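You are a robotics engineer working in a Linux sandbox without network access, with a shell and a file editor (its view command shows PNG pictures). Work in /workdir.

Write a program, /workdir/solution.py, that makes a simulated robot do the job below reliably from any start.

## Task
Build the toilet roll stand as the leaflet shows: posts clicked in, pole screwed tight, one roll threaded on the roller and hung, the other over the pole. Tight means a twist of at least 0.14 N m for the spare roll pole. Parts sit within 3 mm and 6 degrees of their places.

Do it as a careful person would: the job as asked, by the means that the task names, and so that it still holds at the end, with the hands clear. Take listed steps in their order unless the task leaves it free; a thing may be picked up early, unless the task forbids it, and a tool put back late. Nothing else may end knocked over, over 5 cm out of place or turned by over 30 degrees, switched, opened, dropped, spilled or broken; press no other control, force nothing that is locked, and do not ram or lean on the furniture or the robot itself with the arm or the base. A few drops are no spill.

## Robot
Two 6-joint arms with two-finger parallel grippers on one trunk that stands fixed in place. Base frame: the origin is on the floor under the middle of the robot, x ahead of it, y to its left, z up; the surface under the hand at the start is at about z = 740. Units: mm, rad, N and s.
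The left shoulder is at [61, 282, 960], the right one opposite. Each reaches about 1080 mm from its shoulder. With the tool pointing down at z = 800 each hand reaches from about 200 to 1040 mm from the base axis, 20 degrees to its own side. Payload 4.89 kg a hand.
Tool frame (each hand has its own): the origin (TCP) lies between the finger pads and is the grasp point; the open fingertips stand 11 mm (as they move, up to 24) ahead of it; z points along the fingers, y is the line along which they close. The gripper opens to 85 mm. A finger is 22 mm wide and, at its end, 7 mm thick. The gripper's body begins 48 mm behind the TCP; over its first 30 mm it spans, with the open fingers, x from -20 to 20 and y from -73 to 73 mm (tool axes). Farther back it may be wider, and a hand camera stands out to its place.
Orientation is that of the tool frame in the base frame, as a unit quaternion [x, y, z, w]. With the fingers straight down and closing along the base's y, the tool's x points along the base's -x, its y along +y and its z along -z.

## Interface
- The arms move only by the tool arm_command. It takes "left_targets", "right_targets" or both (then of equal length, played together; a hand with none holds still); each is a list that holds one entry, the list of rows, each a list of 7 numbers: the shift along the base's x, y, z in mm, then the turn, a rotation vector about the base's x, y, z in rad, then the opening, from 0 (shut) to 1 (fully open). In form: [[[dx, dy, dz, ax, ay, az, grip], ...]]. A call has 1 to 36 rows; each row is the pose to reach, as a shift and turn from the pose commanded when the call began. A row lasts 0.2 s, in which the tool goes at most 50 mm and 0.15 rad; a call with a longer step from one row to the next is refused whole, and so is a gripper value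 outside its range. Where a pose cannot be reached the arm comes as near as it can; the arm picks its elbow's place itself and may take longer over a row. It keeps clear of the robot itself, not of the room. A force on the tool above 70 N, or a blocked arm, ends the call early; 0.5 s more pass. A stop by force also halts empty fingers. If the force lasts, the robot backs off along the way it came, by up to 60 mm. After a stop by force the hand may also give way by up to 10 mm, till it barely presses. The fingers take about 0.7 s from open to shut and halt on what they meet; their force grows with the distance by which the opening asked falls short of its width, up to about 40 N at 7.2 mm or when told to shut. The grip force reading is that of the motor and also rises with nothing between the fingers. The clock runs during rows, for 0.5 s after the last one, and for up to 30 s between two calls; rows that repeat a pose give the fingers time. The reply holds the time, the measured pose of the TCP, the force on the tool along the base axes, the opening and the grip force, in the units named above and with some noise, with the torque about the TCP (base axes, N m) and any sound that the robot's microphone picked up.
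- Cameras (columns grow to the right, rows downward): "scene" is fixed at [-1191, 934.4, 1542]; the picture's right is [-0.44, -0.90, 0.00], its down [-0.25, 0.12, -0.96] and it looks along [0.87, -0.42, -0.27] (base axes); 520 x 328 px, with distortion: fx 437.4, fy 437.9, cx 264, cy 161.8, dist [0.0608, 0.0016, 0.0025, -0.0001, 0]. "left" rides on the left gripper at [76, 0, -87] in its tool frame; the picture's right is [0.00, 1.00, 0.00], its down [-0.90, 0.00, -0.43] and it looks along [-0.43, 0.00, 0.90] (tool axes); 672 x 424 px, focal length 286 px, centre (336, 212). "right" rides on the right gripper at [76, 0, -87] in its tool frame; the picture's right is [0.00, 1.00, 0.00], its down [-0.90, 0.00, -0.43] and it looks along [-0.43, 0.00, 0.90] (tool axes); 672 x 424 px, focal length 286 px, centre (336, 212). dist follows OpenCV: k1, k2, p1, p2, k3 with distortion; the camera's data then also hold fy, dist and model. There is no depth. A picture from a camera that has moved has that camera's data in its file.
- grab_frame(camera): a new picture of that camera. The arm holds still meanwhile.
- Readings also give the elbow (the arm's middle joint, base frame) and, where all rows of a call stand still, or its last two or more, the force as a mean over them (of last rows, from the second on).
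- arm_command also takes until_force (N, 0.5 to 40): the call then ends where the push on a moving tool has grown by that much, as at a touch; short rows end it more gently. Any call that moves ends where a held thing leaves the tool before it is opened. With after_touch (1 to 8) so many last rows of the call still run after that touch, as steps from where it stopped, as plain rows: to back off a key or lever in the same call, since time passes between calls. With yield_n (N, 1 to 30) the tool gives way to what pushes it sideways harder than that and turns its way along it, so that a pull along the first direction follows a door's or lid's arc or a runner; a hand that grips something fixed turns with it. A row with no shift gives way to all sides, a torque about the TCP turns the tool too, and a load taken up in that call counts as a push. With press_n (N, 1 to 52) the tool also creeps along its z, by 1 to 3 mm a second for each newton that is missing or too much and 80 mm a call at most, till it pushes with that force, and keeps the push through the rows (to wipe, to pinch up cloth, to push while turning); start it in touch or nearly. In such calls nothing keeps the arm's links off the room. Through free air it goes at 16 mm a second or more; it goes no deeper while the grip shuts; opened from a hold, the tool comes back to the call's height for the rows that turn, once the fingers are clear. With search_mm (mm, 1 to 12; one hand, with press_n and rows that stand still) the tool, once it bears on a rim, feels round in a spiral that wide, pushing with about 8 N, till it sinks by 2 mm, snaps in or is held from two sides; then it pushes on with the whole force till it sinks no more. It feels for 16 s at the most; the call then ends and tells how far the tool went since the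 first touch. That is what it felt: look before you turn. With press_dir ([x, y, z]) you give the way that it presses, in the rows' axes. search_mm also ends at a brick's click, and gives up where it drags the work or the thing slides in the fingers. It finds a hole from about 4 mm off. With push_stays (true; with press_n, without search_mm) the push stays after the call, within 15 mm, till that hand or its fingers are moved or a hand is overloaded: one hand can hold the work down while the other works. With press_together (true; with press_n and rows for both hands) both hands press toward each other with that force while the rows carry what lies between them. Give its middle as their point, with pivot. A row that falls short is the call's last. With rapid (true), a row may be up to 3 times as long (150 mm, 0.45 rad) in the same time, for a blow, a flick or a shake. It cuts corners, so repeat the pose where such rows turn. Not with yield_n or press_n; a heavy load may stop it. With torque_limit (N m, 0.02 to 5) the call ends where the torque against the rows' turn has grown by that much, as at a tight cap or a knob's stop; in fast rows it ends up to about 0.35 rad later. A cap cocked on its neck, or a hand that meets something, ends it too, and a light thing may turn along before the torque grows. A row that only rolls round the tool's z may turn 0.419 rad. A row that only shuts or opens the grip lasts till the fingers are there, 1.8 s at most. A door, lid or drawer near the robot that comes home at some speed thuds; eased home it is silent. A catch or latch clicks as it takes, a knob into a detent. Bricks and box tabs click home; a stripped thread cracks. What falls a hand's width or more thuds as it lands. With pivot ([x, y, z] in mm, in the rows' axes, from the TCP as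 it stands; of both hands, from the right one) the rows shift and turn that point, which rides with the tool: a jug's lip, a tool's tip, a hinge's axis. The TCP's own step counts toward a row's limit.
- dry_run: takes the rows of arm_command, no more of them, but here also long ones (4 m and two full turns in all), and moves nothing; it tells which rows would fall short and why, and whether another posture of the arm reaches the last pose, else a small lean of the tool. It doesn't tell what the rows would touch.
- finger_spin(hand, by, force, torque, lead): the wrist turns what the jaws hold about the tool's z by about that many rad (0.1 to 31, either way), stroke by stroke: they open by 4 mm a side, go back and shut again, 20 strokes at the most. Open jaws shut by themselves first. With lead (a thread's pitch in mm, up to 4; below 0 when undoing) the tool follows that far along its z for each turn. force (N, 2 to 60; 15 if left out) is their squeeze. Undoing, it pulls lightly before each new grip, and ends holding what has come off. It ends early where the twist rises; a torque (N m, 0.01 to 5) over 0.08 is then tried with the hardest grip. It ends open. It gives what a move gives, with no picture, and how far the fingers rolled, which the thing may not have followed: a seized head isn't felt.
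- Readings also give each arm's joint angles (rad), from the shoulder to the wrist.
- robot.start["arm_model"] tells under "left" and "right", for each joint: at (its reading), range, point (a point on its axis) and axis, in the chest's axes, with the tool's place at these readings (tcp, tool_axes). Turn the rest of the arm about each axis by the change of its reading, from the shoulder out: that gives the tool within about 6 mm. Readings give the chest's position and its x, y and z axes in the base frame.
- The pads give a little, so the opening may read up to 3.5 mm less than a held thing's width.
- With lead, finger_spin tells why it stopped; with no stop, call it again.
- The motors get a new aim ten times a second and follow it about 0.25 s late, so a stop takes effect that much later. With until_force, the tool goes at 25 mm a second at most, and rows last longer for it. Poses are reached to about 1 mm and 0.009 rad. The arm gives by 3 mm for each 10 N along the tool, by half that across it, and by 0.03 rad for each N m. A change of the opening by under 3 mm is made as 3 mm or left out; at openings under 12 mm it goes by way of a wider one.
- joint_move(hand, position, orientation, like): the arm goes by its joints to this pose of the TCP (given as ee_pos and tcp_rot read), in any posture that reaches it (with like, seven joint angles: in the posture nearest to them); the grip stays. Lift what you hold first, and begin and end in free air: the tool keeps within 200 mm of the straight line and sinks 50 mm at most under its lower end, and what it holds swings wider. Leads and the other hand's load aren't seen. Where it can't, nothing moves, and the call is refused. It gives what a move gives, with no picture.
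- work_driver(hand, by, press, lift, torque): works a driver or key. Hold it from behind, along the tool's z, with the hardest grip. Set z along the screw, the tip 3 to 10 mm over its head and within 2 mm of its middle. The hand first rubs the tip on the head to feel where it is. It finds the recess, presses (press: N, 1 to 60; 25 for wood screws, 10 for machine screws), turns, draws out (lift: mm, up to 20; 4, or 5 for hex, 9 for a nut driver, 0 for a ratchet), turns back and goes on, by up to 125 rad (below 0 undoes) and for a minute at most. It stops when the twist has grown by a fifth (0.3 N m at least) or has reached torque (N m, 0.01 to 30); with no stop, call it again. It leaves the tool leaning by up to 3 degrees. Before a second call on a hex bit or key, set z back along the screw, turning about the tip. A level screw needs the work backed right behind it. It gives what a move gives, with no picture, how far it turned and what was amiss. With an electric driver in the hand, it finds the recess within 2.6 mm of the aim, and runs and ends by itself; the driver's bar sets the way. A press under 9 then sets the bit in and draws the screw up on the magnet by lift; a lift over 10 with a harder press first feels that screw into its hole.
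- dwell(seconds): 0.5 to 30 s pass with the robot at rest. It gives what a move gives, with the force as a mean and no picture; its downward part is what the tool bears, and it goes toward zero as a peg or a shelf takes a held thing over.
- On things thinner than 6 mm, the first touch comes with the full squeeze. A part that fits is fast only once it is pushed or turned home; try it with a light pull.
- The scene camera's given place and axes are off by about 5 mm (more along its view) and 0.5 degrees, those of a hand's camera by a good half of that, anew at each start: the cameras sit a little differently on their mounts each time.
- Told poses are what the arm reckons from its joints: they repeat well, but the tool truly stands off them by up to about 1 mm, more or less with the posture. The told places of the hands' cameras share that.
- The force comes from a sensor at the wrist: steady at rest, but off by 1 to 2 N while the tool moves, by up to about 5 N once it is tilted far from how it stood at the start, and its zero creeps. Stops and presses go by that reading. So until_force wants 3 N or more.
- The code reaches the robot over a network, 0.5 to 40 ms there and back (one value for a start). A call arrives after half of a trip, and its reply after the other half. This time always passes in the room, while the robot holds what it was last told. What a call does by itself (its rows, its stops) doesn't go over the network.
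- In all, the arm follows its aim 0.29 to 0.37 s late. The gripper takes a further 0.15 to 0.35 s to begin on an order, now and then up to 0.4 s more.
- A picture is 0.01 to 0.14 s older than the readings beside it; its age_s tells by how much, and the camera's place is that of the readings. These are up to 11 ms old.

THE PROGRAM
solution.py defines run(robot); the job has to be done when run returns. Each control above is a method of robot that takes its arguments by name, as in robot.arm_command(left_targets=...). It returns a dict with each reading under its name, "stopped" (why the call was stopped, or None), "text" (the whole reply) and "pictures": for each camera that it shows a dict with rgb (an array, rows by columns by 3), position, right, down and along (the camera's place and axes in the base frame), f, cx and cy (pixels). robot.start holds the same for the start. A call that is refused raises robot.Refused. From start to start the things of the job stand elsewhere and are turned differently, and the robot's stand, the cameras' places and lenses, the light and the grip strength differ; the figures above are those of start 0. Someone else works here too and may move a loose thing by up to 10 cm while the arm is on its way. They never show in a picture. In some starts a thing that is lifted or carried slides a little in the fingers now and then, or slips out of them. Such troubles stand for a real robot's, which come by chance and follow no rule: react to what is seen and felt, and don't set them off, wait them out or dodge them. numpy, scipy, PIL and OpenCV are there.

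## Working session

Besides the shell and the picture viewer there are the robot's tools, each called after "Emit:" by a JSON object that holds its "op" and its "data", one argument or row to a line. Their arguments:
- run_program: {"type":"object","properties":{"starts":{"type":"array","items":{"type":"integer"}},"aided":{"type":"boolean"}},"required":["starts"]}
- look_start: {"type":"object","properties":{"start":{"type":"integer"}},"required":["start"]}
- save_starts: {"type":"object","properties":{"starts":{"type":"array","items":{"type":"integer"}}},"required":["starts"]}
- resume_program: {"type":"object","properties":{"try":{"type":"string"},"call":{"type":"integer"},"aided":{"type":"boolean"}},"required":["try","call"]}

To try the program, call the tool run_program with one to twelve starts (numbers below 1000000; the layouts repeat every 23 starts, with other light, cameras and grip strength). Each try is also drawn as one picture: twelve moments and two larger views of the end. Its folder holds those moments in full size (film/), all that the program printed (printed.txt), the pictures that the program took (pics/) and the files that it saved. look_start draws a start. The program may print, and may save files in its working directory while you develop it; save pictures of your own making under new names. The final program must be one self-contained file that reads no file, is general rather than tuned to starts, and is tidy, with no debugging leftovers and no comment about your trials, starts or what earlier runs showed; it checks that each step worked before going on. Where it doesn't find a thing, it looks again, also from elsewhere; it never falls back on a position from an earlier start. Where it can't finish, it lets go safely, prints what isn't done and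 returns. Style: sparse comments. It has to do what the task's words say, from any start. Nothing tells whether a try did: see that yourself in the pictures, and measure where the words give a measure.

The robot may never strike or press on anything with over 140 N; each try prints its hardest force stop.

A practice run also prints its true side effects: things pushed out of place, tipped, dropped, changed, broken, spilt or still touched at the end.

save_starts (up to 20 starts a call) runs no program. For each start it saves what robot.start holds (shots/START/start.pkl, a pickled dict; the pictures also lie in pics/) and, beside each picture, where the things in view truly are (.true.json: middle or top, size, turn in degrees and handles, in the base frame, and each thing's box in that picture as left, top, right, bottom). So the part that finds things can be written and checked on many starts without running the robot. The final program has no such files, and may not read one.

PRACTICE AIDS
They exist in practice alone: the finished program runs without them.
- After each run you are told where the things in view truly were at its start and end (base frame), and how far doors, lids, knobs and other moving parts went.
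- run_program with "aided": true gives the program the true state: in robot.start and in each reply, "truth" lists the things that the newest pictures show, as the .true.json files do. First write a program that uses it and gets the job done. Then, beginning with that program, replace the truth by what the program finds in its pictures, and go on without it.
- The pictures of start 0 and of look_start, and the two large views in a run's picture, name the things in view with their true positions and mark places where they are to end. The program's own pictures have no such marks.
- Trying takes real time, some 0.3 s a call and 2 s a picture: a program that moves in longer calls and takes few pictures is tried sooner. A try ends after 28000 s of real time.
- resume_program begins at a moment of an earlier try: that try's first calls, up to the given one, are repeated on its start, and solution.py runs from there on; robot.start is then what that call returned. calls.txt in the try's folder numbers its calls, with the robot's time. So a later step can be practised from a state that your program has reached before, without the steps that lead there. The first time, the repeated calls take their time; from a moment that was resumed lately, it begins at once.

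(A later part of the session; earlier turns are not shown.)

```bash
cd /workdir; cat src/a_geom.py
```

```text
"""Builds the toilet roll stand: rosettes, posts, pole, hung roll, spare roll. Units: mm, rad, N."""
import functools
import itertools
from collections import namedtuple

import cv2
import numpy as np
from scipy import ndimage
from scipy.spatial.transform import Rotation

X, Y, Z = np.eye(3)
DEG = np.pi / 180
TABLE = 740.0
SIDE = {'left': 1.0, 'right': -1.0}


class Setback(Exception):
    """A step did not work out and may be tried again."""


# ---------------------------------------------------------------- poses

def unit(v):
    return v / np.maximum(np.linalg.norm(v, axis=-1, keepdims=True), 1e-9)


def heading(angle):
    return np.array([np.cos(angle), np.sin(angle), 0.0])


def bearing(v):
    return np.arctan2(v[1], v[0])


def turn(rotvec):
    return Rotation.from_rotvec(rotvec).as_matrix()


def rotvec(R):
    return Rotation.from_matrix(R).as_rotvec()


def frame(z, x):
    z = unit(z)
    x = unit(x - z * (x @ z))
    return np.c_[x, np.cross(z, x), z]


def pose(p=(0, 0, 0), R=np.eye(3)):
    T = np.eye(4)
    T[:3, :3], T[:3, 3] = R, p
    return T


def shifted(T, d):
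    T = np.array(T)
    T[..., :3, 3] += d
    return T


def backed(T, distance):
    return shifted(T, -distance * T[..., :3, 2])


def turned(T, rv, about):
    return shifted(pose(R=turn(rv)) @ shifted(T, -about), about)


def to_world(T, points):
    return points @ np.swapaxes(T[..., :3, :3], -1, -2) + T[..., None, :3, 3]


def to_local(T, points):
    return (points - T[:3, 3]) @ T[:3, :3]


def gap(A, B):
    """Distance and angle between two poses."""
    return np.linalg.norm(A[:3, 3] - B[:3, 3]), np.linalg.norm(rotvec(A[:3, :3] @ B[:3, :3].T))


def close(A, B, distance, angle):
    return np.less(gap(A, B), (distance, angle)).all()


def swivel(A, B, near=0.0):
    """The turn about the vertical from A to B, taken the way round that comes closest to `near`."""
    D = B[:3, :3] @ A[:3, :3].T
    yaw = np.arctan2(D[1, 0] - D[0, 1], D[0, 0] + D[1, 1])
    return yaw + 2 * np.pi * np.round((near - yaw) / (2 * np.pi))


def line(A, B, step=20.0, angle_step=0.1, winding=0.0):
    """Poses after A up to B. The turn about the vertical is kept apart, so that level things stay level."""
    yaw = swivel(A, B, winding)
    lean = rotvec(turn(-yaw * Z) @ B[:3, :3] @ A[:3, :3].T)
    way = B[:3, 3] - A[:3, 3]
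    count = int(np.ceil(max(np.linalg.norm(way) / step, np.hypot(yaw, np.linalg.norm(lean)) / angle_step, 1)))
    t = np.arange(1, count + 1)[:, None] / count
    poses = np.tile(A, (count, 1, 1))
    poses[:, :3, :3] = turn(t * yaw * Z) @ turn(t * lean) @ A[:3, :3]
    poses[:, :3, 3] += t * way
    return poses


# ---------------------------------------------------------------- shapes

def outside(excess):
    return np.linalg.norm(np.maximum(excess, 0), axis=-1) + np.minimum(excess.max(axis=-1), 0)


def spaced(a, b, step):
    return np.linspace(a, b, int(np.ceil(np.linalg.norm(np.subtract(b, a)) / step)) + 1)


def grid(xs, ys, z, step):
    x, y = np.meshgrid(*[np.arange(lo, hi + step / 2, step) for lo, hi in (xs, ys)], indexing='ij')
    return np.dstack([x, y, np.full(x.shape, z)])


def segment(a, b, step):
    """Points along an edge, clear of its ends, each with the edge's direction."""
    stops = spaced(a, b, step)
    return np.c_[(stops[1:] + stops[:-1]) / 2, np.tile(unit(np.subtract(b, a)), (len(stops) - 1, 1))]


def circle(centre, radius, step, axes=np.eye(3)):
    """Points on a circle, each with its tangent."""
    a = np.linspace(0, 2 * np.pi, 4 * int(np.ceil(np.pi / 2 * radius / step)), endpoint=False)
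    outward = np.c_[np.cos(a), np.sin(a), 0 * a] @ axes.T
    return np.c_[centre + radius * outward, np.cross(axes[:, 2], outward)]


class Box:
    """A block; with `wall`, one that is open at the top."""

    def __init__(self, xs, ys, zs, wall=0.0):
        self.lo, self.hi = np.array([sorted(xs), sorted(ys), sorted(zs)], float).T
        self.wall = wall

    def distance(self, p):
        return outside(np.maximum(self.lo - p, p - self.hi))

    def skin(self, step):
        grid = np.stack(np.meshgrid(*[spaced(a, b, step) for a, b in zip(self.lo, self.hi)]), -1).reshape(-1, 3)
        return grid[self.distance(grid) > -1e-6]

    def edges(self, eye, step):
        corners = np.array(list(itertools.product(*zip(self.lo, self.hi))))
        pairs = [(a, b) for a, b in itertools.combinations(corners, 2) if (a != b).sum() == 1]
        if self.wall:
            inner = corners[1::2] + self.wall * np.array([[1, 1, 0], [1, -1, 0], [-1, 1, 0], [-1, -1, 0]])
            pairs += [(inner[i], inner[k]) for i, k in ((0, 1), (1, 3), (3, 2), (2, 0))]
        return [segment(a, b, step) for a, b in pairs]


class Round:
    """A turned part along z, given by (z, radius) pairs."""

    def __init__(self, *profile, bore=0.0, x=0.0):
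        self.profile, self.bore, self.axis = profile, bore, x * X
        self.zs, self.radii = np.array(profile, float).T

    def distance(self, p):
        rho = np.hypot(p[..., 0] - self.axis[0], p[..., 1])
        across = rho - np.interp(p[..., 2], self.zs, self.radii)
        if self.bore:
            across = np.maximum(across, self.bore - rho)
        return outside(np.stack([across, np.maximum(self.zs[0] - p[..., 2], p[..., 2] - self.zs[-1])], -1))

    def skin(self, step):
        rings = [ring for a, b in zip(self.profile, self.profile[1:]) for ring in spaced(a, b, step)[1:]]
        rings += [(z, r) for z, outer in (self.profile[0], self.profile[-1]) for r in spaced(self.bore, outer, step)]
        return np.vstack([circle(self.axis + z * Z, r, step)[:, :3] for z, r in rings])

    def edges(self, eye, step):
        rings = [*self.profile, (self.zs[0], self.bore), (self.zs[-1], self.bore)]
        found, way = [circle(self.axis + z * Z, r, step) for z, r in rings], eye - self.axis
        for (z0, r0), (z1, r1) in zip(self.profile, self.profile[1:]):
            cosine = (r0 + (r1 - r0) * (way[2] - z0) / (z1 - z0)) / np.hypot(*way[:2])
            for sign in (1, -1) if abs(cosine) < 1 else ():
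                side = heading(bearing(way) + sign * np.arccos(cosine))
                found.append(segment(self.axis + z0 * Z + r0 * side, self.axis + z1 * Z + r1 * side, step))
        return found


class Ball:
    def __init__(self, z, radius):
        self.centre, self.radius = z * Z, radius

    def distance(self, p):
        return np.linalg.norm(p - self.centre, axis=-1) - self.radius

    def skin(self, step):
        return self.centre + self.radius * unit(Box((-9, 9), (-9, 9), (-9, 9)).skin(step))

    def edges(self, eye, step):
        way = eye - self.centre
        ratio = self.radius / np.linalg.norm(way)
        axes = frame(way, np.cross(way, X + 0.3 * Y))
        return [circle(self.centre + ratio ** 2 * way, self.radius * np.sqrt(1 - ratio ** 2), step, axes)]


class Wire:
    """Bare edges and their mirror images in y."""

    def __init__(self, *pairs):
        self.pairs = [np.array(pair) * [1, side, 1] for pair in pairs for side in (1, -1)]

    def distance(self, p):
        return np.full(p.shape[:-1], 99.0)

    def skin(self, step):
        return np.vstack(self.pairs)

    def edges(self, eye, step):
        return [segment(a, b, step / 3) for a, b in self.pairs]


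BASE_TOP = TABLE + 20
SOCKETS, STUD = (-138.0, -2.0), 100.0
SOCKET_TOP, STUD_TOP, POST_SEAT, ROLLER_SEAT = 18.0, 14.0, 53.0, 90.0
POLE_HEIGHT, BALL = 154.0, 13.5
ROLL_RADIUS, ROLL_HALF, CORE, BARREL = 54.0, 51.0, 20.5, 11.5

# Each part's z is its axis; the base's x points to its stud.
SHAPES = {
    'base': [Box((-175, 175), (-70, 70), (-17.5, -1)), Round((0, 3.3), (STUD_TOP, 3.3), x=STUD)]
            + [Box((x - 8, x + 8), (-10.3, 10.3), (0, SOCKET_TOP), wall=2.8) for x in SOCKETS],
    'rosette': [Round((0, 27), (7.4, 27), (16, 17), bore=14)],
    'post': [Box((-4.7, 4.7), (-7, 7), (-50.7, -36)), Round((-36, 15), (-32.4, 15), (-27.6, 8), (24.4, 8)),
             Box((-5.6, 5.6), (-10.5, 10.5), (24.4, 32.5))]
            + [Box((-5.6, 5.6), (5 * side, 11 * side), (32.5, 50.5)) for side in (1, -1)],
    'pole': [Round((0, 11.2), (127.5, 11.2)), Ball(POLE_HEIGHT - BALL, BALL)],
    'roller': [Round((-60, BARREL), (60, BARREL)), Round((-76, 3), (-60, 3)), Round((60, 3), (76, 3))],
    'roll': [Round((-ROLL_HALF, 54.5), (-48, 55), (48, 55), (ROLL_HALF, 54.5), bore=CORE)],
    'rack': [Box((-85, 85), (-24, 24), (0, 19))],
    'rest': [Box((-50, 50), (-22, 22), (0, 7))]
            + [Box((40 * a, 49 * a), (14 * b, 20 * b), (7, 18)) for a in (1, -1) for b in (1, -1)],
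    'leaflet': [Box((0, 1), (-210, 210), (0, 297))],
    'pads': [Wire([(-11, 42.8, -24), (-11, 42.8, 4)], [(-6, 42.8, 11), (6, 42.8, 11)],
                  [(11, 44.2, -24), (11, 44.2, 6)], [(11, 49.4, -24), (11, 49.4, 6)],
                  [(11, 45, 7.5), (11, 48.6, 7.5)], [(11, 45, -26.5), (11, 48.6, -26.5)])],
}
SKINS = {kind: np.vstack([solid.skin(14.0) for solid in solids]) for kind, solids in SHAPES.items()}


class Thing:
    def __init__(self, kind, T):
        self.kind, self.T, self.solids, self.skin = kind, T, SHAPES[kind], SKINS[kind]
        self.size = np.linalg.norm(self.skin, axis=1).max()
        self.fitted = self.leaning = self.lost = self.handled = self.put_back = False
        self.support, self.misses, self.home = 0.0, 0, None

    @property
    def at(self):
        return self.T[:3, 3]

    @property
    def axis(self):
        return self.T[:3, 2]

    @property
    def middle(self):
        return self.at + self.axis * {'pole': POLE_HEIGHT / 2, 'rosette': 8}.get(self.kind, 0)

    @property
    def lying(self):
        return abs(self.axis[2]) < 0.7

    @property
    def toppled(self):
        return {'rosette': self.axis[2] < 0, 'post': abs(self.T[2, 1]) > 0.7}.get(self.kind, self.lying)

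    @property
    def yaw(self):
        return bearing(self.axis if self.lying else self.T[:3, 0])

    @property
    def surface(self):
        return to_world(self.T, self.skin)

    def distance(self, points):
        local = to_local(self.T, points)
        return np.min([solid.distance(local) for solid in self.solids], axis=0)


def alike(kind, T):
    """All poses in which a part looks as it does at T."""
    count = 2 if kind == 'post' else 24
    spins = [pose(R=turn(a * Z)) for a in np.arange(count) * 2 * np.pi / count]
    flips = [pose(), pose(R=turn(np.pi * X))] if kind in ('roll', 'roller') else [pose()]
    return np.array([T @ flip @ spin for flip in flips for spin in spins])


def resting(kind, xy, yaw=0.0, toppled=False, level=TABLE):
    """The pose of a thing at rest. Toppled, a rosette is upside down, a post is on one prong, and others lie."""
    if kind in ('post', 'roller') or (toppled and kind in ('pole', 'roll')):
        height, rise = {'post': (13.2, -0.05) if toppled else (11.3, -0.105), 'pole': (11.0, 0.018),
                        'roller': (BARREL, 0), 'roll': (54.5, 0)}[kind]
        R = frame(heading(yaw) + rise * Z, heading(yaw + np.pi / 2) if toppled and kind == 'post' else Z)
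        return pose([*xy, level + height] - (kind == 'pole') * POLE_HEIGHT / 2 * heading(yaw), R)
    height = {'base': BASE_TOP - TABLE, 'roll': ROLL_HALF, 'rosette': 16 * toppled, 'leaflet': 5}.get(kind, 0)
    lean = {'rosette': np.pi * toppled, 'leaflet': 30 * DEG}.get(kind, 0)
    return pose([*xy, level + height], turn(yaw * Z) @ turn(lean * Y))


def distance_to(points, things, within=60.0):
    """The distance of each point from the nearest thing, cut off at `within`."""
    d = np.full(points.shape[:-1], within, float)
    for thing in things:
        near = np.linalg.norm(points - thing.at, axis=-1) < thing.size + within
        if near.any():
            d[near] = np.minimum(d[near], thing.distance(points[near]))
    return d


def propped(thing, others):
    """The thing as it comes to lie, flat or leaning, when it is put down where it is among the others."""
    flat = Thing(thing.kind, resting(thing.kind, thing.middle[:2], thing.yaw, thing.toppled))
    if distance_to(flat.surface, others).min() > -2:
        return flat
    tips = spaced(-0.8, 0.8, 0.04)[:, None] * np.cross(Z, flat.axis)
    if not flat.lying:
        tips = grid((-8, 8), (-8, 8), 0, 1).reshape(-1, 3) * {'rosette': 0.1, 'roll': 0.05, 'pole': 0}[thing.kind]
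    poses = np.array([turned(flat.T, tip, flat.middle) for tip in tips])
    points = to_world(poses, flat.skin)
    rises = TABLE - points[..., 2].min(1)
    for _ in range(14):
        rises -= np.minimum(distance_to(points + rises[:, None, None] * Z, others, 1).min(1), 0) * 1.1
    best = np.argmin(rises + 2 * np.linalg.norm(tips, axis=1))
    flat.T, flat.leaning = shifted(poses[best], rises[best] * Z), np.linalg.norm(tips[best]) > 0.01
    return flat


# ---------------------------------------------------------------- the arm

def shoulder(hand):
    return np.array([60.0, 420.0 * SIDE[hand], 960.0])


def posture(hand, T):
    """For tool poses: the slack to the nearest joint limit, the last joint's angle and balls around the links."""
    side, z = SIDE[hand], T[:, :3, 2]
    wrist = T[:, :3, 3] - 242 * z - shoulder(hand)
    radius = np.maximum(np.hypot(wrist[:, 0], wrist[:, 1]), 140)
    swing = np.arctan2(wrist[:, 1], wrist[:, 0]) + side * np.arcsin(132.7 / radius)
    out = np.c_[np.cos(swing), np.sin(swing), 0 * swing]
    across = np.cross(Z, out)
    link = np.cross(z, across)
    spread, link = np.linalg.norm(link, axis=1), unit(link)
    inner = wrist - 100 * link
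    u, v = (inner * out).sum(1), inner[:, 2]
    bend = np.arccos(np.clip((u * u + v * v - 425 ** 2 - 392 ** 2) / (2 * 425 * 392), -1, 1))
    lift = np.arctan2(u, v) - np.arctan2(392 * np.sin(bend), 425 + 392 * np.cos(bend))
    pitch = lift + bend + np.arctan2(link[:, 2], (link * out).sum(1))
    spin = np.arctan2((T[:, :3, 1] * link).sum(1), -(T[:, :3, 0] * link).sum(1))
    slack = np.min([bend - 0.22, 2.6 - bend, 3.0 - abs(spin), spread - 0.3, 4.6 - pitch, pitch + 1.0,
                    1.0 - abs(swing), lift + 1.0], axis=0)
    forearm = u[:, None] * out + v[:, None] * Z
    elbow = 425 * (np.sin(lift)[:, None] * out + np.cos(lift)[:, None] * Z)
    balls = [wrist, inner, (inner + forearm) / 2] + [forearm + t * (elbow - forearm) for t in (0, 0.15, 0.3, 0.5)]
    return slack, spin, np.stack(balls, 1) + shoulder(hand)


LINK_RADIUS = 68.0


def fingertip(width):
    """How far the fingertips stand ahead of the TCP."""
    return np.sqrt(57.15 ** 2 - (width / 2 - 4.9) ** 2) - 32.04


def hand_balls(width):
    """Points and radii, in the tool frame, that cover the hand."""
    tip, pad, knuckle = fingertip(width), width / 2, 63 + width / 8.5
    half = [(x, pad + y, tip - back, 0) for x in (-11, 0, 11)
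            for back, thick in ((0, 7), (10, 14), (19, 14), (28, 14), (37, 16)) for y in (0, thick)]
    for x in (-12, 12):
        half += [(x, y, tip - 54, 8) for y in (pad + 10, pad + 24)]
        half += [(x, (pad + 16 + knuckle) / 2, tip / 2 - 55, 8), (x, knuckle - 8, -56, 9), (x, knuckle - 8, -74, 9)]
    half += [(0, 12, -68, 22), (0, 36, -68, 22), (-42, 14, -102, 24)]
    middle = [(0, 0, z, 47) for z in (-105, -135, -165, -195)] + [(76, 0, -94, 24), (55, 0, -110, 22)]
    balls = np.vstack([half, np.array(half) * [1, -1, 1, 1], middle])
    return balls[:, :3], balls[:, 3]


def clearance(hand, poses, width, things, load=None, floor=TABLE):
    """For each tool pose, how far hand, arm and load stay off the floor and the things; below 0 if out of reach."""
    slack, _, links = posture(hand, poses)
    points, radii = hand_balls(width)
    if load is not None:
        points, radii = np.vstack([points, load]), np.r_[radii, np.zeros(len(load))]
    points = np.concatenate([to_world(poses, points), links], axis=1)
    radii = np.r_[radii, np.full(links.shape[1], LINK_RADIUS)]
    room = np.minimum(distance_to(points, things, LINK_RADIUS + 40), points[..., 2] - floor) - radii
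    return np.where(slack > 0, room.min(axis=1), -100.0)


def route(hand, start, goal, width, things, load=None):
    """A free path as a list of (pose, winding), or None. It keeps a wide berth except close to its ends."""
    ends = np.array([start, goal])
    at_ends = clearance(hand, ends, width, things, load) - 1

    def link(A, B):
        for winding in swivel(A, B) + 2 * np.pi * np.array([0, 1, -1] if gap(A, B)[1] > 0.05 else [0]):
            leg = line(A, B, winding=winding)
            slack, spin, _ = posture(hand, np.concatenate([[A], leg]))
            if slack[1:].min() > 0 and abs(np.diff(spin)).max() < 1:
                away = np.linalg.norm(leg[:, None, :3, 3] - ends[:, :3, 3], axis=-1)
                wanted = np.minimum((at_ends + 0.12 * away).min(axis=1), 16)
                return winding if (clearance(hand, leg, width, things, load) >= wanted).all() else None
        return None

    def shortened(stops):
        legs, i = [], 0
        while i < len(stops) - 1:
            tried = ((j, link(stops[i], stops[j])) for j in range(len(stops) - 1, i, -1))
            i, winding = next((pair for pair in tried if pair[1] is not None), (0, None))
            if winding is None:
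                return None
            legs.append((stops[i], winding))
        return legs

    straight, front = line(start, goal), ends[:, 0, 3].min() - 30
    middle, across = straight[len(straight) // 2], unit(np.cross(Z, (goal - start)[:3, 3]))
    detours = itertools.product((780, 830, 870, 910, 950, 1000, 1060, 1130),
                                (0,) if load is None else (0, 70, -70, 140, -140, 220, -220))
    for height, aside in sorted(detours, key=lambda detour: 1.5 * detour[0] + abs(detour[1])):
        stops = [start, shifted(middle, aside * across), goal] if aside else [start, goal]
        if stops[1][0, 3] > front:
            legs = shortened([start] + [shifted(T, max(height - T[2, 3], 0) * Z) for T in stops] + [goal])
            if legs:
                return legs
    chance, trees = np.random.default_rng(1), ([[start]], [[goal]])
    for attempt in range(1500):
        side = attempt % 2
        branch = trees[side][int(len(trees[side]) * chance.random() ** 2)]
        tip = branch[-1]
        way = chance.normal(0, 60, 3) + 50 * Z + 40 * unit(shoulder(hand) - tip[:3, 3])
        node = shifted(turned(tip, chance.choice([0, 1]) * chance.normal(0, 0.7) * Z, tip[:3, 3]), way)
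        if (load is None or attempt > 700 or node[0, 3] > front) and link(tip, node) is not None:
            trees[side].append(branch + [node])
            for other in trees[1 - side][-3:] + trees[1 - side][:1]:
                if link(node, other[-1]) is not None:
                    legs = shortened((branch + [node] + other[::-1])[::1 - 2 * side])
                    if legs:
                        return legs
    return None


# ---------------------------------------------------------------- grips

STAND_OFF, LIFT, RETREAT = 75.0, 35.0, 50.0

# G: the tool in the part's frame once shut. twist: how far shutting turns the part about the vertical.
Grip = namedtuple('Grip', 'G width opening cost twist', defaults=(0.0,))
Plan = namedtuple('Plan', 'hand grip goal cost')


def leaning(corner, up, toward, tilt, width, camera_ahead):
    """The tool pose whose fingers lean `toward`, tilted from -up, with their lowest corner at `corner`."""
    z = toward * np.sin(tilt) - up * np.cos(tilt)
    ahead = toward * np.cos(tilt) + up * np.sin(tilt)
    return pose(corner + 11 * ahead - fingertip(width) * z, frame(z, ahead if camera_ahead else -ahead))


def lead(tilt, depth):
    """How far the middle of the pads' sunk part lies ahead of their lowest corner."""
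    return min(11.0, depth / np.tan(2 * tilt + 1e-6))


def around(count):
    return [heading(a) for a in np.arange(count) * 2 * np.pi / count]


def rosette_grips(upturned=False):
    if upturned:
        return [Grip(leaning(13 * Z + 5 * way, -Z, way, tilt * DEG, 54, True), 54, 72, abs(tilt - 62) / 5)
                for tilt in (60, 62, 64) for way in around(24)]
    return [Grip(leaning(1.8 * Z - lead(tilt, 3) * way, Z, way, tilt, 54, ahead), 54, opening,
                 tilt + 0.3 * ahead + (opening < 70) * 0.5)
            for tilt in np.array([0, 25, 38, 50]) * DEG for way in around(24) for ahead in (False, True)
            for opening in (76, 65)]


def post_grips(toppled=False):
    up = Y if toppled else X
    return [Grip(leaning(Z - 7.5 * up, up, -Z, tilt * DEG, 16, True), 16, opening, cost + (opening < 30) * 0.5)
            for tilt, cost in ((45, 0), (38, 0.3), (53, 0.4)) for opening in (38, 27)]


def roller_grips():
    return [Grip(leaning(63.5 * end * Z - 8.1 * X, X, -end * Z, 12 * DEG, 23, False), 23, opening, (opening < 40) * 0.5)
            for end in (1, -1) for opening in (45, 35)]


def pole_grips(pole):
    if pole.axis[2] < 0.7:
        return [Grip(leaning(96 * Z - 7.5 * X, X, -Z, tilt * DEG, 24, True), 24, 46, cost)
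                for tilt, cost in ((45, 0), (55, 0.3))]
    return ([Grip(leaning(123 * Z - 11 * way, Z, way, 0, 27, False), 27, 50, 0) for way in around(24)]
            + [Grip(leaning(84 * Z - 3 * way, Z, way, tilt, 24, False), 24, 50, tilt + 1)
               for tilt in np.array([32, 45]) * DEG for way in around(24)])


def roll_grips(leans=((0, 22), (22, 20), (36, 17), (48, 13))):
    """One finger in the core and one outside; leans holds each tilt with the depth that fits it."""
    grips = []
    for tilt, depth in leans:
        slope = np.tan(tilt * DEG + 1e-6)
        behind, before = depth * slope, min(22 * np.cos(tilt * DEG), depth / slope)
        inner = np.sqrt(CORE ** 2 - ((behind + before) / 2) ** 2)
        width = ROLL_RADIUS - inner - 2.6
        for up, side, sense, ahead in itertools.product((Z, -Z), around(24), (1, -1), (False, True)):
            way = sense * np.cross(Z, side)
            corner = (ROLL_HALF - depth) * up + (inner + ROLL_RADIUS) / 2 * side - (before - behind) / 2 * way
            G = leaning(corner, up, way, tilt * DEG, width, ahead)
            grips.append(Grip(G, width, width + 15, tilt * DEG + 0.3 * ahead + 2 * (tilt > 40)))
    return grips


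def rod_grips(rod):
    """Grips for merely moving a lying post, pole or roller; askew ones turn it as they shut."""
    width, station = {'post': (16, -2), 'pole': (24, 70), 'roller': (23, 0)}[rod.kind]
    point = (rod.at + station * rod.axis) * [1, 1, 0] + (TABLE + 3.3) * Z
    point[2] = max(point[2], (rod.at + station * rod.axis)[2] - 8.5)
    grips = []
    for tilt, twist, sense, ahead in itertools.product(np.array([0, 25, 40, 52]) * DEG, (0, 15, -15, 30, -30, 42, -42),
                                                       (1, -1), (False, True)):
        way = sense * heading(bearing(rod.axis) + twist * DEG)
        tool = leaning(point - lead(tilt, 8) * way, Z, way, tilt, width, ahead)
        G = np.linalg.inv(turned(rod.T, twist * DEG * Z, tool_grip_point(tool, width))) @ tool
        for extra, cost in ((22, 0), (12, 0.5)):
            grips.append(Grip(G, width, width + extra + 0.7 * abs(twist), tilt + abs(twist) / 15 + cost, twist * DEG))
    return grips


def moving_grips(part):
    if part.kind == 'rosette':
        return rosette_grips(part.toppled)
    if part.kind == 'roll':
        return roll_grips()
    return rod_grips(part) if part.lying else pole_grips(part)


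def set_downs(part, T):
    """The poses to let a part go in so that it ends at T. An upturned rosette is stood on its edge to fall flat."""
    if part.kind == 'rosette' and part.toppled:
        tipped = [turned(T, 63 * DEG * np.cross(Z, way), T[:3, 3] + 27 * way) for way in around(24)]
        return np.vstack([alike('rosette', T) for T in tipped])
    return alike(part.kind, T)


def tool_grip_point(tool, width):
    return tool[:3, 3] + (fingertip(width) - 9) * tool[:3, 2]


def grip_pose(T, grip):
    tool = T @ grip.G
    return turned(tool, grip.twist * Z, tool_grip_point(tool, grip.width)) if grip.twist else tool


def strain(slack):
    return np.where(slack > 0.05, 4 * np.maximum(0.5 - slack, 0), np.inf)


def plan_move(part, grips, goals, rise, others, hands=SIDE, extra=None):
    """The best hand, grip and goal for taking the part and lowering it from `rise` above a goal, or None."""
    picks = np.array([grip_pose(part.T, grip) for grip in grips])
    options = []
    for hand in hands:
        slack = np.min([posture(hand, T)[0] for T in (picks, backed(picks, STAND_OFF), shifted(picks, LIFT * Z))], 0)
        costs = strain(slack) + [grip.cost for grip in grips]
        for i in np.flatnonzero(np.isfinite(costs) & (abs(picks[:, 2, 1]) < 0.12) & (picks[:, 2, 2] < -0.3)):
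            places = goals @ grips[i].G
            level = np.flatnonzero((abs(places[:, 2, 1]) < 0.12) & (places[:, 2, 2] < -0.3))
            places = places[level]
            slack = np.minimum(posture(hand, places)[0], posture(hand, shifted(places, rise * Z))[0])
            options += [(costs[i] + cost, hand, i, k) for k, cost in zip(level, strain(slack)) if np.isfinite(cost)]
    options.sort()
    pick_room, best = {}, None
    for cost, hand, i, k in options:
        if best and cost >= best.cost:
            break
        grip, place = grips[i], goals[k] @ grips[i].G
        if (hand, i) not in pick_room:
            way_in = np.array([backed(picks[i], d) for d in (0, 20, 45, STAND_OFF)] + [shifted(picks[i], LIFT * Z)])
            snug = clearance(hand, way_in[:2], grip.opening, [part]).min() < 0.8
            if grip.twist:
                snug |= distance_to(to_world(picks[i] @ np.linalg.inv(grip.G), part.skin), others).min() < 0
            way_in = shifted(way_in, 2.5 * Z)
            pick_room[hand, i] = -1 if snug else clearance(hand, way_in, grip.opening, others, floor=0).min()
        room = pick_room[hand, i]
        if room > 3:
            way_out = np.array([shifted(place, d * Z) for d in (6, rise)] + [backed(place, d) for d in (20, RETREAT)])
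            if clearance(hand, way_out, grip.width + 14, []).min() > 1:
                room = min(room, clearance(hand, way_out, grip.width + 14, others, floor=0).min() + 3)
                cost += max(0, 14 - room) / 8
                if room > 3 and (not best or cost < best.cost) and (not extra or extra(hand, grip)):
                    best = Plan(hand, grip, goals[k], cost)
    return best
```

```bash
cd /workdir; cat src/c_vision.py
```

```text
# ---------------------------------------------------------------- pictures

class Camera:
    """What is learnt of a hand camera: how it truly sits against its told place, and how the wood looks in it."""

    def __init__(self):
        self.mount, self.wood, self.pads = pose(), None, None

    def learn(self, views):
        """Takes the wood's tint from views of the table, and the mount from where they show the open fingers."""
        tool, mean = views[0].tool, np.mean([view.picture['rgb'] for view in views], axis=0)
        own, pads = View(dict(views[0].picture, rgb=mean), tool, self), Thing('pads', tool)
        for reach in (8, 2):
            fit([pads], [own], [], reach * np.eye(6)[:3])
        self.mount = np.linalg.inv(own.told) @ tool @ np.linalg.inv(pads.T) @ own.camera
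        self.pads = Thing('pads', tool), own
        spots = grid((680, 1100), (-560, 420), TABLE, 12).reshape(-1, 3)
        tints = np.vstack([sample(view.tints, view.project(spots))[view.shows(spots)] for view in views])
        warmth = tints[:, 0] + tints[:, 1]
        self.wood = np.median(tints[warmth > 0.8 * np.percentile(warmth, 80)], axis=0)


class View:
    """A picture of a hand camera; `free` marks the pixels that the gripper, at this width, leaves free."""

    def __init__(self, picture, tool, source, width=None):
        self.picture, self.tool, self.source = picture, tool, source
        self.told = pose(picture['position'], np.c_[picture['right'], picture['down'], picture['along']])
        self.f, self.centre = picture['f'], np.array([picture['cx'], picture['cy']])
        self.colour = cv2.GaussianBlur(np.float32(picture['rgb']), (0, 0), 0.7)
        self.free = np.ones(self.colour.shape[:2], np.float32)
        self.free[[0, -1]] = self.free[:, [0, -1]] = 0
        if width is not None:
            self.mask_gripper(width / 2, fingertip(width))
        self.free = cv2.erode(self.free, np.ones((5, 5)))

    def mask_gripper(self, pad, tip):
        finger = [(12, pad - 1, tip + 1), (12, pad + 9, tip + 1), (12, pad + 16, tip - 9), (12, pad + 16, tip - 40),
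                  (12, pad - 1, tip - 40)]
        links = [(15, pad - 1, tip - 38), (18, pad + 18, tip - 40), (18, pad + 30, tip - 48), (18, 58 + pad / 4, -60),
                 (20, 64, -80), (20, 8 + pad / 4, -62)]
        palm = [(22, 0, -52), (22, 40, -52), (22, 40, -80), (22, 0, -80)]
        for piece, side in itertools.product((finger, links, palm), (1, -1)):
            corners = to_world(self.tool, np.vstack([np.array(piece) * [x, side, 1] for x in (1, -1)]))
            cv2.fillConvexPoly(self.free, cv2.convexHull(np.int32(self.project(corners))), 0)

    def grain(self):
        """The direction of the picture's edges, as the cosine and sine of the doubled angle times their strength."""
        dx, dy = (contrast(cv2.Sobel(self.colour, -1, *order, scale=1 / 8), self.colour) for order in ((1, 0), (0, 1)))
        xx, xy, yy = (cv2.GaussianBlur((a * b).sum(-1), (0, 0), 0.8) for a, b in ((dx, dx), (dx, dy), (dy, dy)))
        return np.dstack([xx - yy, 2 * xy]) * (self.free / (xx + yy + FAINT ** 2))[..., None]

    def tints(self):
        r, g, b = cv2.split(np.log(self.colour + 6))
        return np.dstack([r - g, g - b, g])

    def evidence(self, material):
        """How much each pixel looks like the material, from about 0 to 1."""
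        red, green, light = self.source.wood
        warmth = (self.tints[..., 0] * red + self.tints[..., 1] * green) / (red ** 2 + green ** 2)
        yellow = (self.tints[..., 1] * red - self.tints[..., 0] * green) / np.hypot(red, green)
        grey, brighter = np.clip((0.9 - warmth) / 0.35, 0, 1), self.tints[..., 2] - light
        return np.float32({'brass': lambda: np.clip(yellow / 0.08, -0.6, 1.3),
                           'pine': lambda: np.clip(yellow / 0.1, -0.3, 0.5) + np.clip(brighter, -0.2, 0.4) - grey,
                           'paper': lambda: grey * np.clip(brighter / 0.4, 0, 1),
                           'stone': lambda: grey * np.clip((0.7 - brighter) / 0.4, 0, 1),
                           'grey': lambda: grey}[material]())

    @property
    def camera(self):
        return self.told @ self.source.mount

    def project(self, points):
        local = to_local(self.camera, points)
        return self.centre + self.f * local[..., :2] / np.maximum(local[..., 2:], 1.0)

    def shows(self, points):
        return sample(self.free, self.project(points)) > 0.99


FAINT = 0.07


def contrast(change, colour):
    """A change of colour against its brightness; a change of tint counts more than one of shade."""
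    level = colour + 12
    shade = (change * level).sum(-1, keepdims=True) / (level ** 2).sum(-1, keepdims=True)
    return np.concatenate([shade, 3 * (change - shade * level) / level.mean(-1, keepdims=True)], axis=-1)


def sample(image, pixels):
    flat = np.float32(pixels).reshape(len(pixels), -1, 2)
    return cv2.remap(image, flat, None, cv2.INTER_LINEAR).reshape(pixels.shape[:-1] + image.shape[2:])


def hidden(points, eye, things):
    """Which points the things hide from the eye."""
    rays, blocked = unit(eye - points), np.zeros(len(points), bool)
    for thing in things:
        ahead = ((thing.at - points) * rays).sum(1)
        aside = np.linalg.norm(thing.at - points - ahead[:, None] * rays, axis=1)
        live = np.flatnonzero((aside < thing.size) & (ahead > -thing.size) & ~blocked)
        travelled = np.maximum(ahead[live] - thing.size, 0.7)
        while len(live):
            distance = thing.distance(points[live] + travelled[:, None] * rays[live])
            blocked[live[distance < -0.15]] = True
            travelled += np.maximum(distance, np.minimum(0.5 + travelled / 3, 5))
            going = (distance >= -0.15) & (travelled < ahead[live] + thing.size)
            live, travelled = live[going], travelled[going]
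    return blocked


class Outline:
    """The edges of a thing that a view should show, and the edges that the picture has across them."""

    def __init__(self, thing, view, others, step=4.0):
        eye = view.camera[:3, 3]
        step *= np.linalg.norm(eye - thing.at) / view.f * (1 + thing.size / 150)
        edges = [edge for solid in thing.solids for edge in solid.edges(to_local(thing.T, eye), step)]
        edges = np.vstack(edges)
        points = to_world(thing.T, edges[:, :3])
        along = view.project(points + 0.1 * edges[:, 3:] @ thing.T[:3, :3].T) - view.project(points)
        keep = view.shows(points) & (np.linalg.norm(along, axis=1) > 0.03 * view.f / np.linalg.norm(eye - thing.at))
        self.count = len(points)
        keep[keep] = ~hidden(points[keep], eye, [thing, *others])
        self.thing, self.view, self.local = thing, view, edges[keep, :3]
        self.points, self.along = points[keep], unit(along[keep])
        self.across, self.pixels = self.along @ [[0, 1], [-1, 0]], view.project(self.points)

    def shift(self, points):
        """How far the edges move across themselves in the picture if their points go there."""
        return ((self.view.project(points) - self.pixels) * self.across).sum(-1)

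    def peaks(self, reach):
        """Offsets across each edge, and the strength of the picture's edge at each offset (0 off its crest)."""
        steps = np.arange(-reach - 1, reach + 1.1, 0.5)
        pixels = self.pixels[:, None] + steps[:, None] * self.across[:, None]
        colours = np.mean([sample(self.view.colour, pixels + d * self.along[:, None]) for d in (-1.5, 0, 1.5)], axis=0)
        level = (colours[:, 2:] + colours[:, :-2]) / 2
        slope = np.linalg.norm(contrast(colours[:, 2:] - colours[:, :-2], level), axis=-1)
        steep = slope * (level.mean(-1) + 12)
        before, middle, after = steep[:, :-2], steep[:, 1:-1], steep[:, 2:]
        crest = (middle > before) & (middle >= after) & (sample(self.view.free, pixels[:, 2:-2]) > 0.99)
        offsets = steps[2:-2] + crest * 0.25 * (after - before) / np.maximum(2 * middle - before - after, 1e-6)
        return offsets, crest * (slope ** 2 / (slope ** 2 + FAINT ** 2))[:, 1:-1]

    def agreement(self, twists, about, blur):
        """For each small move of the thing, how well its edges then lie along those of the picture."""
        basis = self.view.project(swept(self.points, 0.01 * np.eye(6), about)) - self.pixels
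        pixels = self.pixels + (twists @ basis.reshape(6, -1) / 0.01).reshape(len(twists), -1, 2)
        grain = sample(cv2.GaussianBlur(self.view.grain, (0, 0), blur), pixels)
        x, y = self.across.T
        return grain.reshape(len(twists), -1) @ np.c_[x * x - y * y, 2 * x * y].ravel()


def moved(T, twist, about):
    return shifted(turned(T, twist[3:], about), twist[:3])


def swept(points, twists, about):
    return points + twists[:, None, :3] + np.cross(twists[:, None, 3:], points - about)


def nearest_edges(outline, width):
    """For each edge point: the likely offset of the picture's edge, and how much to trust it."""
    offsets, strength = outline.peaks(np.ceil(2.5 * width))
    weights = strength * np.exp(-0.5 * (offsets / width) ** 2)
    best = weights.argmax(1)[:, None]
    return np.take_along_axis(offsets, best, 1)[:, 0], weights.max(1)


def outlines_of(group, views, others):
    outlines = [Outline(thing, view, [other for other in group + others if other is not thing])
                for thing, view in itertools.product(group, views)]
    return [outline for outline in outlines if len(outline.points) > 8]


def fit(group, views, others, freedoms):
    """Moves a rigid group, by up to each of the twists in `freedoms`, onto its edges; returns the share found."""
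    about, starts = group[0].middle, [thing.T for thing in group]
    chance, amounts = np.random.default_rng(0), np.zeros(len(freedoms))

    def settle():
        for thing, start in zip(group, starts):
            thing.T = moved(start, amounts @ freedoms, about)

    for spread, blur in ((1, 2.0), (0.35, 1.2), (0.15, 0.7)):
        outlines = outlines_of(group, views, others)
        if not outlines:
            return 0.0
        trials = chance.uniform(-spread, spread, (min(10 ** len(freedoms), 3000), len(freedoms)))
        scores = sum(outline.agreement(trials @ freedoms, about, blur) for outline in outlines)
        amounts += trials[np.argmax(scores * (1 - 0.03 * ((trials + amounts) ** 2).sum(1)))]
        settle()
    for width in (1.6, 1.2, 1.0, 1.0):
        outlines = outlines_of(group, views, others)
        if not outlines:
            return 0.0
        rates = np.hstack([o.shift(swept(o.points, 0.01 * freedoms, about)) / 0.01 for o in outlines])
        offsets, trust = np.hstack([nearest_edges(outline, width) for outline in outlines])
        amounts += np.linalg.solve((rates * trust) @ rates.T + 30 * np.eye(len(freedoms)),
                                   (rates * trust) @ offsets - 30 * amounts)
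        settle()
    return trust.sum() / (len(trust) + 10)


def calibrate(things, views):
    """Refines the cameras' mounts, held to the fingers, together with the places of things that rest on the table."""
    cameras = list(dict.fromkeys(view.source for view in views))
    slides = np.eye(6)[[0, 1, 5]] * [[5], [5], [0.05]]
    misfits = np.array([3, 3, 3, 0.005, 0.005, 0.005])
    size = 6 * len(cameras) + 3 * len(things)
    for width in (3, 2, 1.5, 1.2, 1, 1, 1):
        mounts = [np.r_[camera.mount[:3, 3], rotvec(camera.mount[:3, :3])] / misfits for camera in cameras]
        normal, pull = np.eye(size), -np.r_[np.ravel(mounts), np.zeros(3 * len(things))]
        for thing, view in [*itertools.product(things, views), *(camera.pads for camera in cameras)]:
            outline = Outline(thing, view, [other for other in things if other is not thing])
            if len(outline.points):
                rates, points = np.zeros((size, len(outline.points))), outline.points
                seen = swept(to_local(view.camera, points), -0.01 * np.diag(misfits), 0)
                rates[6 * cameras.index(view.source):][:6] = outline.shift(to_world(view.camera, seen)) / 0.01
                if thing in things:
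                    row = 6 * len(cameras) + 3 * things.index(thing)
                    rates[row:row + 3] = outline.shift(swept(points, 0.01 * slides, thing.at)) / 0.01
                offsets, trust = nearest_edges(outline, width)
                trust /= ((3 if thing in things else 0.7) * width) ** 2
                normal += (rates * trust) @ rates.T
                pull += (rates * trust) @ offsets
        change = np.linalg.solve(normal, pull)
        for camera, amounts in zip(cameras, change[:6 * len(cameras)].reshape(-1, 6)):
            camera.mount = camera.mount @ moved(pose(), amounts * misfits, 0)
        for thing, amounts in zip(things, change[6 * len(cameras):].reshape(-1, 3)):
            thing.T = moved(thing.T, amounts @ slides, thing.at)


# ---------------------------------------------------------------- finding things

PARTS = {'rosette': 2, 'post': 2, 'pole': 1, 'roller': 1, 'roll': 2}
SURE = {'base': 0.4, 'rosette': 0.38, 'post': 0.38, 'pole': 0.36, 'roller': 0.28, 'roll': 0.35, 'rest': 0.33}
MATERIAL = {'base': 'stone', 'roll': 'paper', 'leaflet': 'grey', 'roller': 'grey', 'rack': 'pine', 'rest': 'pine',
            'pole': 'brass', 'post': 'brass', 'rosette': 'brass'}


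def chart(views, masks, material, cells):
    """The evidence for a material at points in the room, as a mean over the views, and how well they show them."""
    total, count = np.zeros((2,) + cells.shape[:-1], np.float32)
    for view, mask in zip(views, masks):
        pixels = view.project(cells)
        weight = sample(mask, pixels) * (300 / np.linalg.norm(cells - view.camera[:3, 3], axis=-1)) ** 4
        total += weight * sample(view.evidence(material), pixels)
        count += weight
    seen = np.minimum(count / 0.05, 1)
    return np.dstack([seen * total / (count + 1e-6), seen])


def uncovered(view, things):
    mask = view.free.copy()
    for thing in things:
        points = thing.surface
        points = points[to_local(view.camera, points)[:, 2] > 30]
        if len(points) > 3:
            cv2.fillConvexPoly(mask, cv2.convexHull(np.int32(view.project(points))), 0)
    return mask


def find_table(views):
    """The x and y spans of the wooden top."""
    cells = grid((350, 1500), (-1050, 850), TABLE, 5)
    wood = np.max([sample((view.evidence('grey') < 0.3) * view.free, view.project(cells)) for view in views], axis=0)
    labels, _ = ndimage.label(ndimage.binary_opening(wood > 0.5, iterations=3))
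    top = labels == np.argmax(np.bincount(labels[labels > 0]))
    xs, ys = cells[top.sum(1) > 40, 0, 0], cells[0, top.sum(0) > 30, 1]
    return (xs[0], xs[-1]), (ys[0], ys[-1])


def stands_out(evidence, thing, yaw, step):
    """For each cell: by how much the evidence within the thing's plan, put there, exceeds that around it."""
    offsets = grid(*[step * np.ceil(thing.size / step + 8) * np.array([-1, 1])] * 2, 0, step)
    plan = np.zeros(offsets.shape[:2], np.uint8)
    for solid in thing.solids:
        corners = (to_world(thing.T, solid.skin(6.0)) - offsets[0, 0])[:, 1::-1] / step
        cv2.fillConvexPoly(plan, cv2.convexHull(np.int32(np.round(corners))), 1)
    away = ndimage.distance_transform_edt(1 - plan) * step
    around, left = (away > 3) & (away < 14), offsets @ heading(yaw + np.pi / 2) > 0
    zones = [plan, around & left, around & ~left]
    if thing.kind == 'roll' and not thing.lying:
        radius = np.linalg.norm(offsets, axis=-1)
        zones = [(radius > CORE + 4) & (plan > 0), radius < CORE - 3]
    sums = [cv2.filter2D(evidence, -1, np.float32(zone / zone.sum()), borderType=cv2.BORDER_CONSTANT) for zone in zones]
    inside, *beside = [zone[..., 0] / (zone[..., 1] + 0.02) for zone in sums]
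    if thing.kind == 'leaflet':
        beside = [np.mean(beside, axis=0)]
    return (inside - np.max(beside, axis=0)) * np.clip(np.min([zone[..., 1] for zone in sums], axis=0) / 0.7, 0, 1)


def candidates(kind, toppled, level, views, masks, area, count):
    """The likeliest poses of a kind within the area, each with its strength."""
    def posed(xy, yaw):
        return Thing(kind, resting(kind, xy, yaw, toppled, level))

    model = posed((0, 0), 0)
    step, low, high = 4.0 if model.size > 170 else 2.0, *np.percentile(model.surface[:, 2], (0, 100))
    heights = [{'rack': high, 'leaflet': low}.get(kind, low + 0.55 * (high - low))]
    if not model.lying:
        heights = {'roll': [high], 'pole': np.linspace(low + 40, high - 14, 6)}.get(kind, heights)
    yaws = DEG * {'base': np.arange(0, 180, 4), 'rack': np.arange(0, 180, 10), 'rest': np.arange(0, 180, 15),
                  'leaflet': np.arange(-24, 25, 3)}.get(kind, np.arange(0, 180 if model.lying else 1, 10))
    cells = grid(*area, 0, step)
    evidence = np.mean([chart(views, masks, MATERIAL[kind], cells + z * Z) for z in heights], axis=0)
    scores = np.array([stands_out(evidence, posed((0, 0), yaw), yaw, step) for yaw in yaws])
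    best, found = scores.max(0), []
    while len(found) < count and best.max() > 0.15:
        i, k = np.unravel_index(best.argmax(), best.shape)
        flips = (0, np.pi) if kind in ('base', 'post') or (kind == 'pole' and toppled) else (0,)
        found.append([(best[i, k], posed(cells[i, k, :2], yaws[scores[:, i, k].argmax()] + flip)) for flip in flips])
        best[np.linalg.norm(cells - cells[i, k], axis=-1) < 25] = 0
    return [pair for pairs in found for pair in pairs]


def sliding(thing, distance, angle):
    """The freedoms of a thing that stays on its support."""
    freedoms = np.eye(6)[[0, 1, 5]] * [[distance], [distance], [min(angle, 1.5 * distance / thing.size)]]
    return freedoms[:2] if thing.kind in ('rosette', 'pole', 'roll') and not thing.lying else freedoms


def best_views(thing, views, count):
    def worth(view):
        return view.shows(thing.surface).mean() ** 2 / np.linalg.norm(view.camera[:3, 3] - thing.middle)

    return [view for view in sorted(views, key=worth, reverse=True)[:count] if worth(view) > 0]


def variants(rough, known):
    """How a thing, seen roughly at this pose, may lie: on what is known, flat, or on something unknown."""
    if rough.kind in PARTS:
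        yield propped(rough, known)
    yield rough
    if rough.kind == 'roller':
        raised = Thing('roller', shifted(rough.T, 6 * Z))
        raised.leaning = True
        yield raised


def detect(kind, views, known, area, attitudes, count=3, guess=None):
    """Things of a kind, not among the known ones, that the views may show in the area; the clearest first."""
    beneath = ('rack', 'rest') + ('base',) * (kind != 'roller') if kind in PARTS else ()
    masks = [uncovered(view, [thing for thing in known if thing.kind not in beneath]) for view in views]
    guesses = [(0.4, guess)] if guess else []
    for toppled, level in itertools.product(attitudes, (TABLE, BASE_TOP) if kind in PARTS else (TABLE,)):
        guesses += candidates(kind, toppled, level, views, masks, area, count)
    tried, found = [], []
    for strength, rough in sorted(guesses, key=lambda pair: -pair[0]):
        for thing in list(variants(rough, known)):
            if not any(close(thing.T, T, 4, 0.05 if thing.leaning else 0.15) for T in tried):
                tried.append(thing.T)
                freedoms = np.eye(6) * [5, 5, 4, 0.12, 0.12, 0.12] if thing.leaning else sliding(thing, 9.0, 0.16)
                for _ in range(3):
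                    before = thing.at
                    thing.support = fit([thing], best_views(thing, views, 3), known, freedoms) - 0.04 * thing.leaning
                    if not (kind == 'base' or thing.leaning) or np.linalg.norm(thing.at - before) < 2:
                        break
                overlap = np.clip(-2 - distance_to(thing.surface, known).min(), 0, 4)
                found.append((thing.support + 0.3 * min(strength, 0.8) - 0.03 * overlap, thing))
    return [thing for _, thing in sorted(found, key=lambda pair: -pair[0])]


def apart(thing, others):
    """Whether the thing has a place of its own, and is not one of the others seen anew."""
    return (distance_to(thing.surface, others).min() > -9
            and all(np.linalg.norm(thing.middle - other.middle) > 25 for other in others if other.kind == thing.kind))
```

```bash
cd /workdir; cp -r src src_bak7; grep -n -A40 '== fit_pole' runs/038_start106/log.txt | cut -c1-220 | head -90; grep -h "lowered pole" runs/0{18,21,23,31,32,38}_*/log.txt | awk '{print $NF}' | tr '\n' ' '
```

```text
60: 478.2 == fit_pole
61- 503.1 inspect #49 pole [979.7 160.3 836.5] ax 1.00 lean False moved 1.2 err [-0.3  0.3 -0.5] yaw -90.0 tilt 0
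62- 503.1 PICK pole [979.7 160.3 759.5] left tilt 45/45 tw 0 -> [ 896.3 -212.9  760. ]
63- 516.7    refit #50 pole x1 0.63 by [ 0.3 -0.7  0. ] err [-0.  -0.4 -0.5] yaw -90.0 tilt 0
64- 516.7    refit #50 pole x3 0.63 by [-0.2 -0.4  0. ] err [-0.5 -0.1 -0.5] yaw -90.0 tilt 0
65- 524.1    width 23.6 for 24.0
66- 529.8    refit #51 base x1 0.60 by [-0.1 -1.   0. ] err [-0.4  0.   1. ] yaw -90.0 tilt 0
67- 533.6    lowered pole 24.9
68- 539.3    lowered pole 14.3
69- 543.3    lowered pole 14.4
70- 547.2    lowered pole 14.0
71- 553.0    lowered pole -0.1
72- 558.2    refit #52 pole x1 0.08 by [-1.8 -1.6  0. ] err [-137.6  -57.1   89. ] yaw -147.0 tilt 89 BIGERR NOTSEEN
73- 569.9    refit #54 pole x2 0.11 by [-0.4  0.9  0. ] err [-136.2  -54.5   89. ] yaw -147.0 tilt 89 BIGERR NOTSEEN
74- 569.9 SETBACK the pole did not stay in its place
75- 574.6    refit #56 pole x2 0.11 by [-0.4  1.   0. ] err [-136.1  -53.9   89. ] yaw -147.0 tilt 89 BIGERR NOTSEEN
76- 598.1 inspect #60 pole [1032.2 -157.4  752.4] ax 0.02 lean False moved 160.4 err [ 0.2  0.6 -0.6] yaw -147.0 tilt 89
77- 618.5 inspect #62 pole [1032.3 -157.5  752.4] ax 0.02 lean False moved 0.2 err [ 0.3  0.5 -0.6] yaw -147.0 tilt 89
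78- 618.5 RAKE pole [1032.3 -157.5  752.4]
79- 618.5 SETBACK there is no way to take the pole
80- 644.0 inspect #64 pole [1032.2 -157.5  752.4] ax 0.02 lean False moved 0.2 err [ 0.2  0.5 -0.6] yaw -147.0 tilt 89
81- 644.0 RAKE pole [1032.2 -157.5  752.4]
82- 644.0 SETBACK there is no way to take the pole
83- 669.7 inspect #66 pole [1032.5 -157.4  752.4] ax 0.02 lean False moved 0.3 err [ 0.5  0.6 -0.6] yaw -147.0 tilt 89
84- 669.7 RAKE pole [1032.5 -157.4  752.4]
85- 669.7 SETBACK there is no way to take the pole
86- 695.2 inspect #68 pole [1032.1 -157.5  752.4] ax 0.02 lean False moved 0.3 err [ 0.1  0.5 -0.6] yaw -147.0 tilt 89
87- 695.2 RAKE pole [1032.1 -157.5  752.4]
88- 695.2 SETBACK there is no way to take the pole
89- 720.8 inspect #70 pole [1032.5 -157.5  752.4] ax 0.02 lean False moved 0.3 err [ 0.5  0.5 -0.6] yaw -147.0 tilt 89
90- 720.8 RAKE pole [1032.5 -157.5  752.4]
91- 720.8 SETBACK there is no way to take the pole
92- 746.6 inspect #72 pole [1032.3 -157.3  752.4] ax 0.02 lean False moved 0.2 err [ 0.3  0.7 -0.6] yaw -147.0 tilt 89
93- 746.6 RAKE pole [1032.3 -157.3  752.4]
94- 746.6 SETBACK there is no way to take the pole
95- 772.1 inspect #74 pole [1032.3 -157.4  752.4] ax 0.02 lean False moved 0.1 err [ 0.3  0.6 -0.6] yaw -147.0 tilt 89
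96- 772.1 RAKE pole [1032.3 -157.4  752.4]
97- 772.1 SETBACK there is no way to take the pole
98- 798.2 inspect #76 pole [1032.3 -157.6  752.4] ax 0.02 lean False moved 0.1 err [ 0.3  0.4 -0.6] yaw -147.0 tilt 89
99- 798.2 RAKE pole [1032.3 -157.6  752.4]
100- 798.2 SETBACK there is no way to take the pole
5.5 3.2 5.5 4.5 11.9 13.3 13.2 13.3 4.4 4.6 4.0 31.4 31.0 21.1 21.2 21.0 20.9 20.7 21.2 21.4 21.2 22.8 20.7 20.7 20.7 20.8 20.9 20.9 18.1 -0.6 14.0 5.5 -1.2 5.1 -1.1 13.3 13.3 12.9 5.2 -0.7 5.2 1.2 5.1 -0.3 -0.5 4.9 -0.5 0.0 5.1 -0.1 14.2 14.2 5.1 -1.0 5.0 -0.4 13.8 13.9 13.7 4.9 -0.2 5.2 -0.8 5.2 -1.2 5.1 -0.8 5.2 -1.0 5.3 -0.1 12.6 13.9 13.9 13.8 5.1 -0.5 5.1 -0.9 0.0 5.2 -0.2 5.3 -0.8 5.3 -0.4 4.9 -0.1 5.1 -0.5 5.1 -0.6 5.6 -0.6 12.4 13.9 5.1 13.2 0.3 14.1 14.0 14.0 5.2 -1.0 5.1 -0.8 5.1 -0.8 5.2 0.7 5.1 -0.6 5.3 24.9 14.3 14.4 14.0 -0.1 -0.2 5.2 -0.7 5.0 -0.6 12.0 5.0 -0.9 12.6 14.1 14.0 14.1 14.1 5.4 
```

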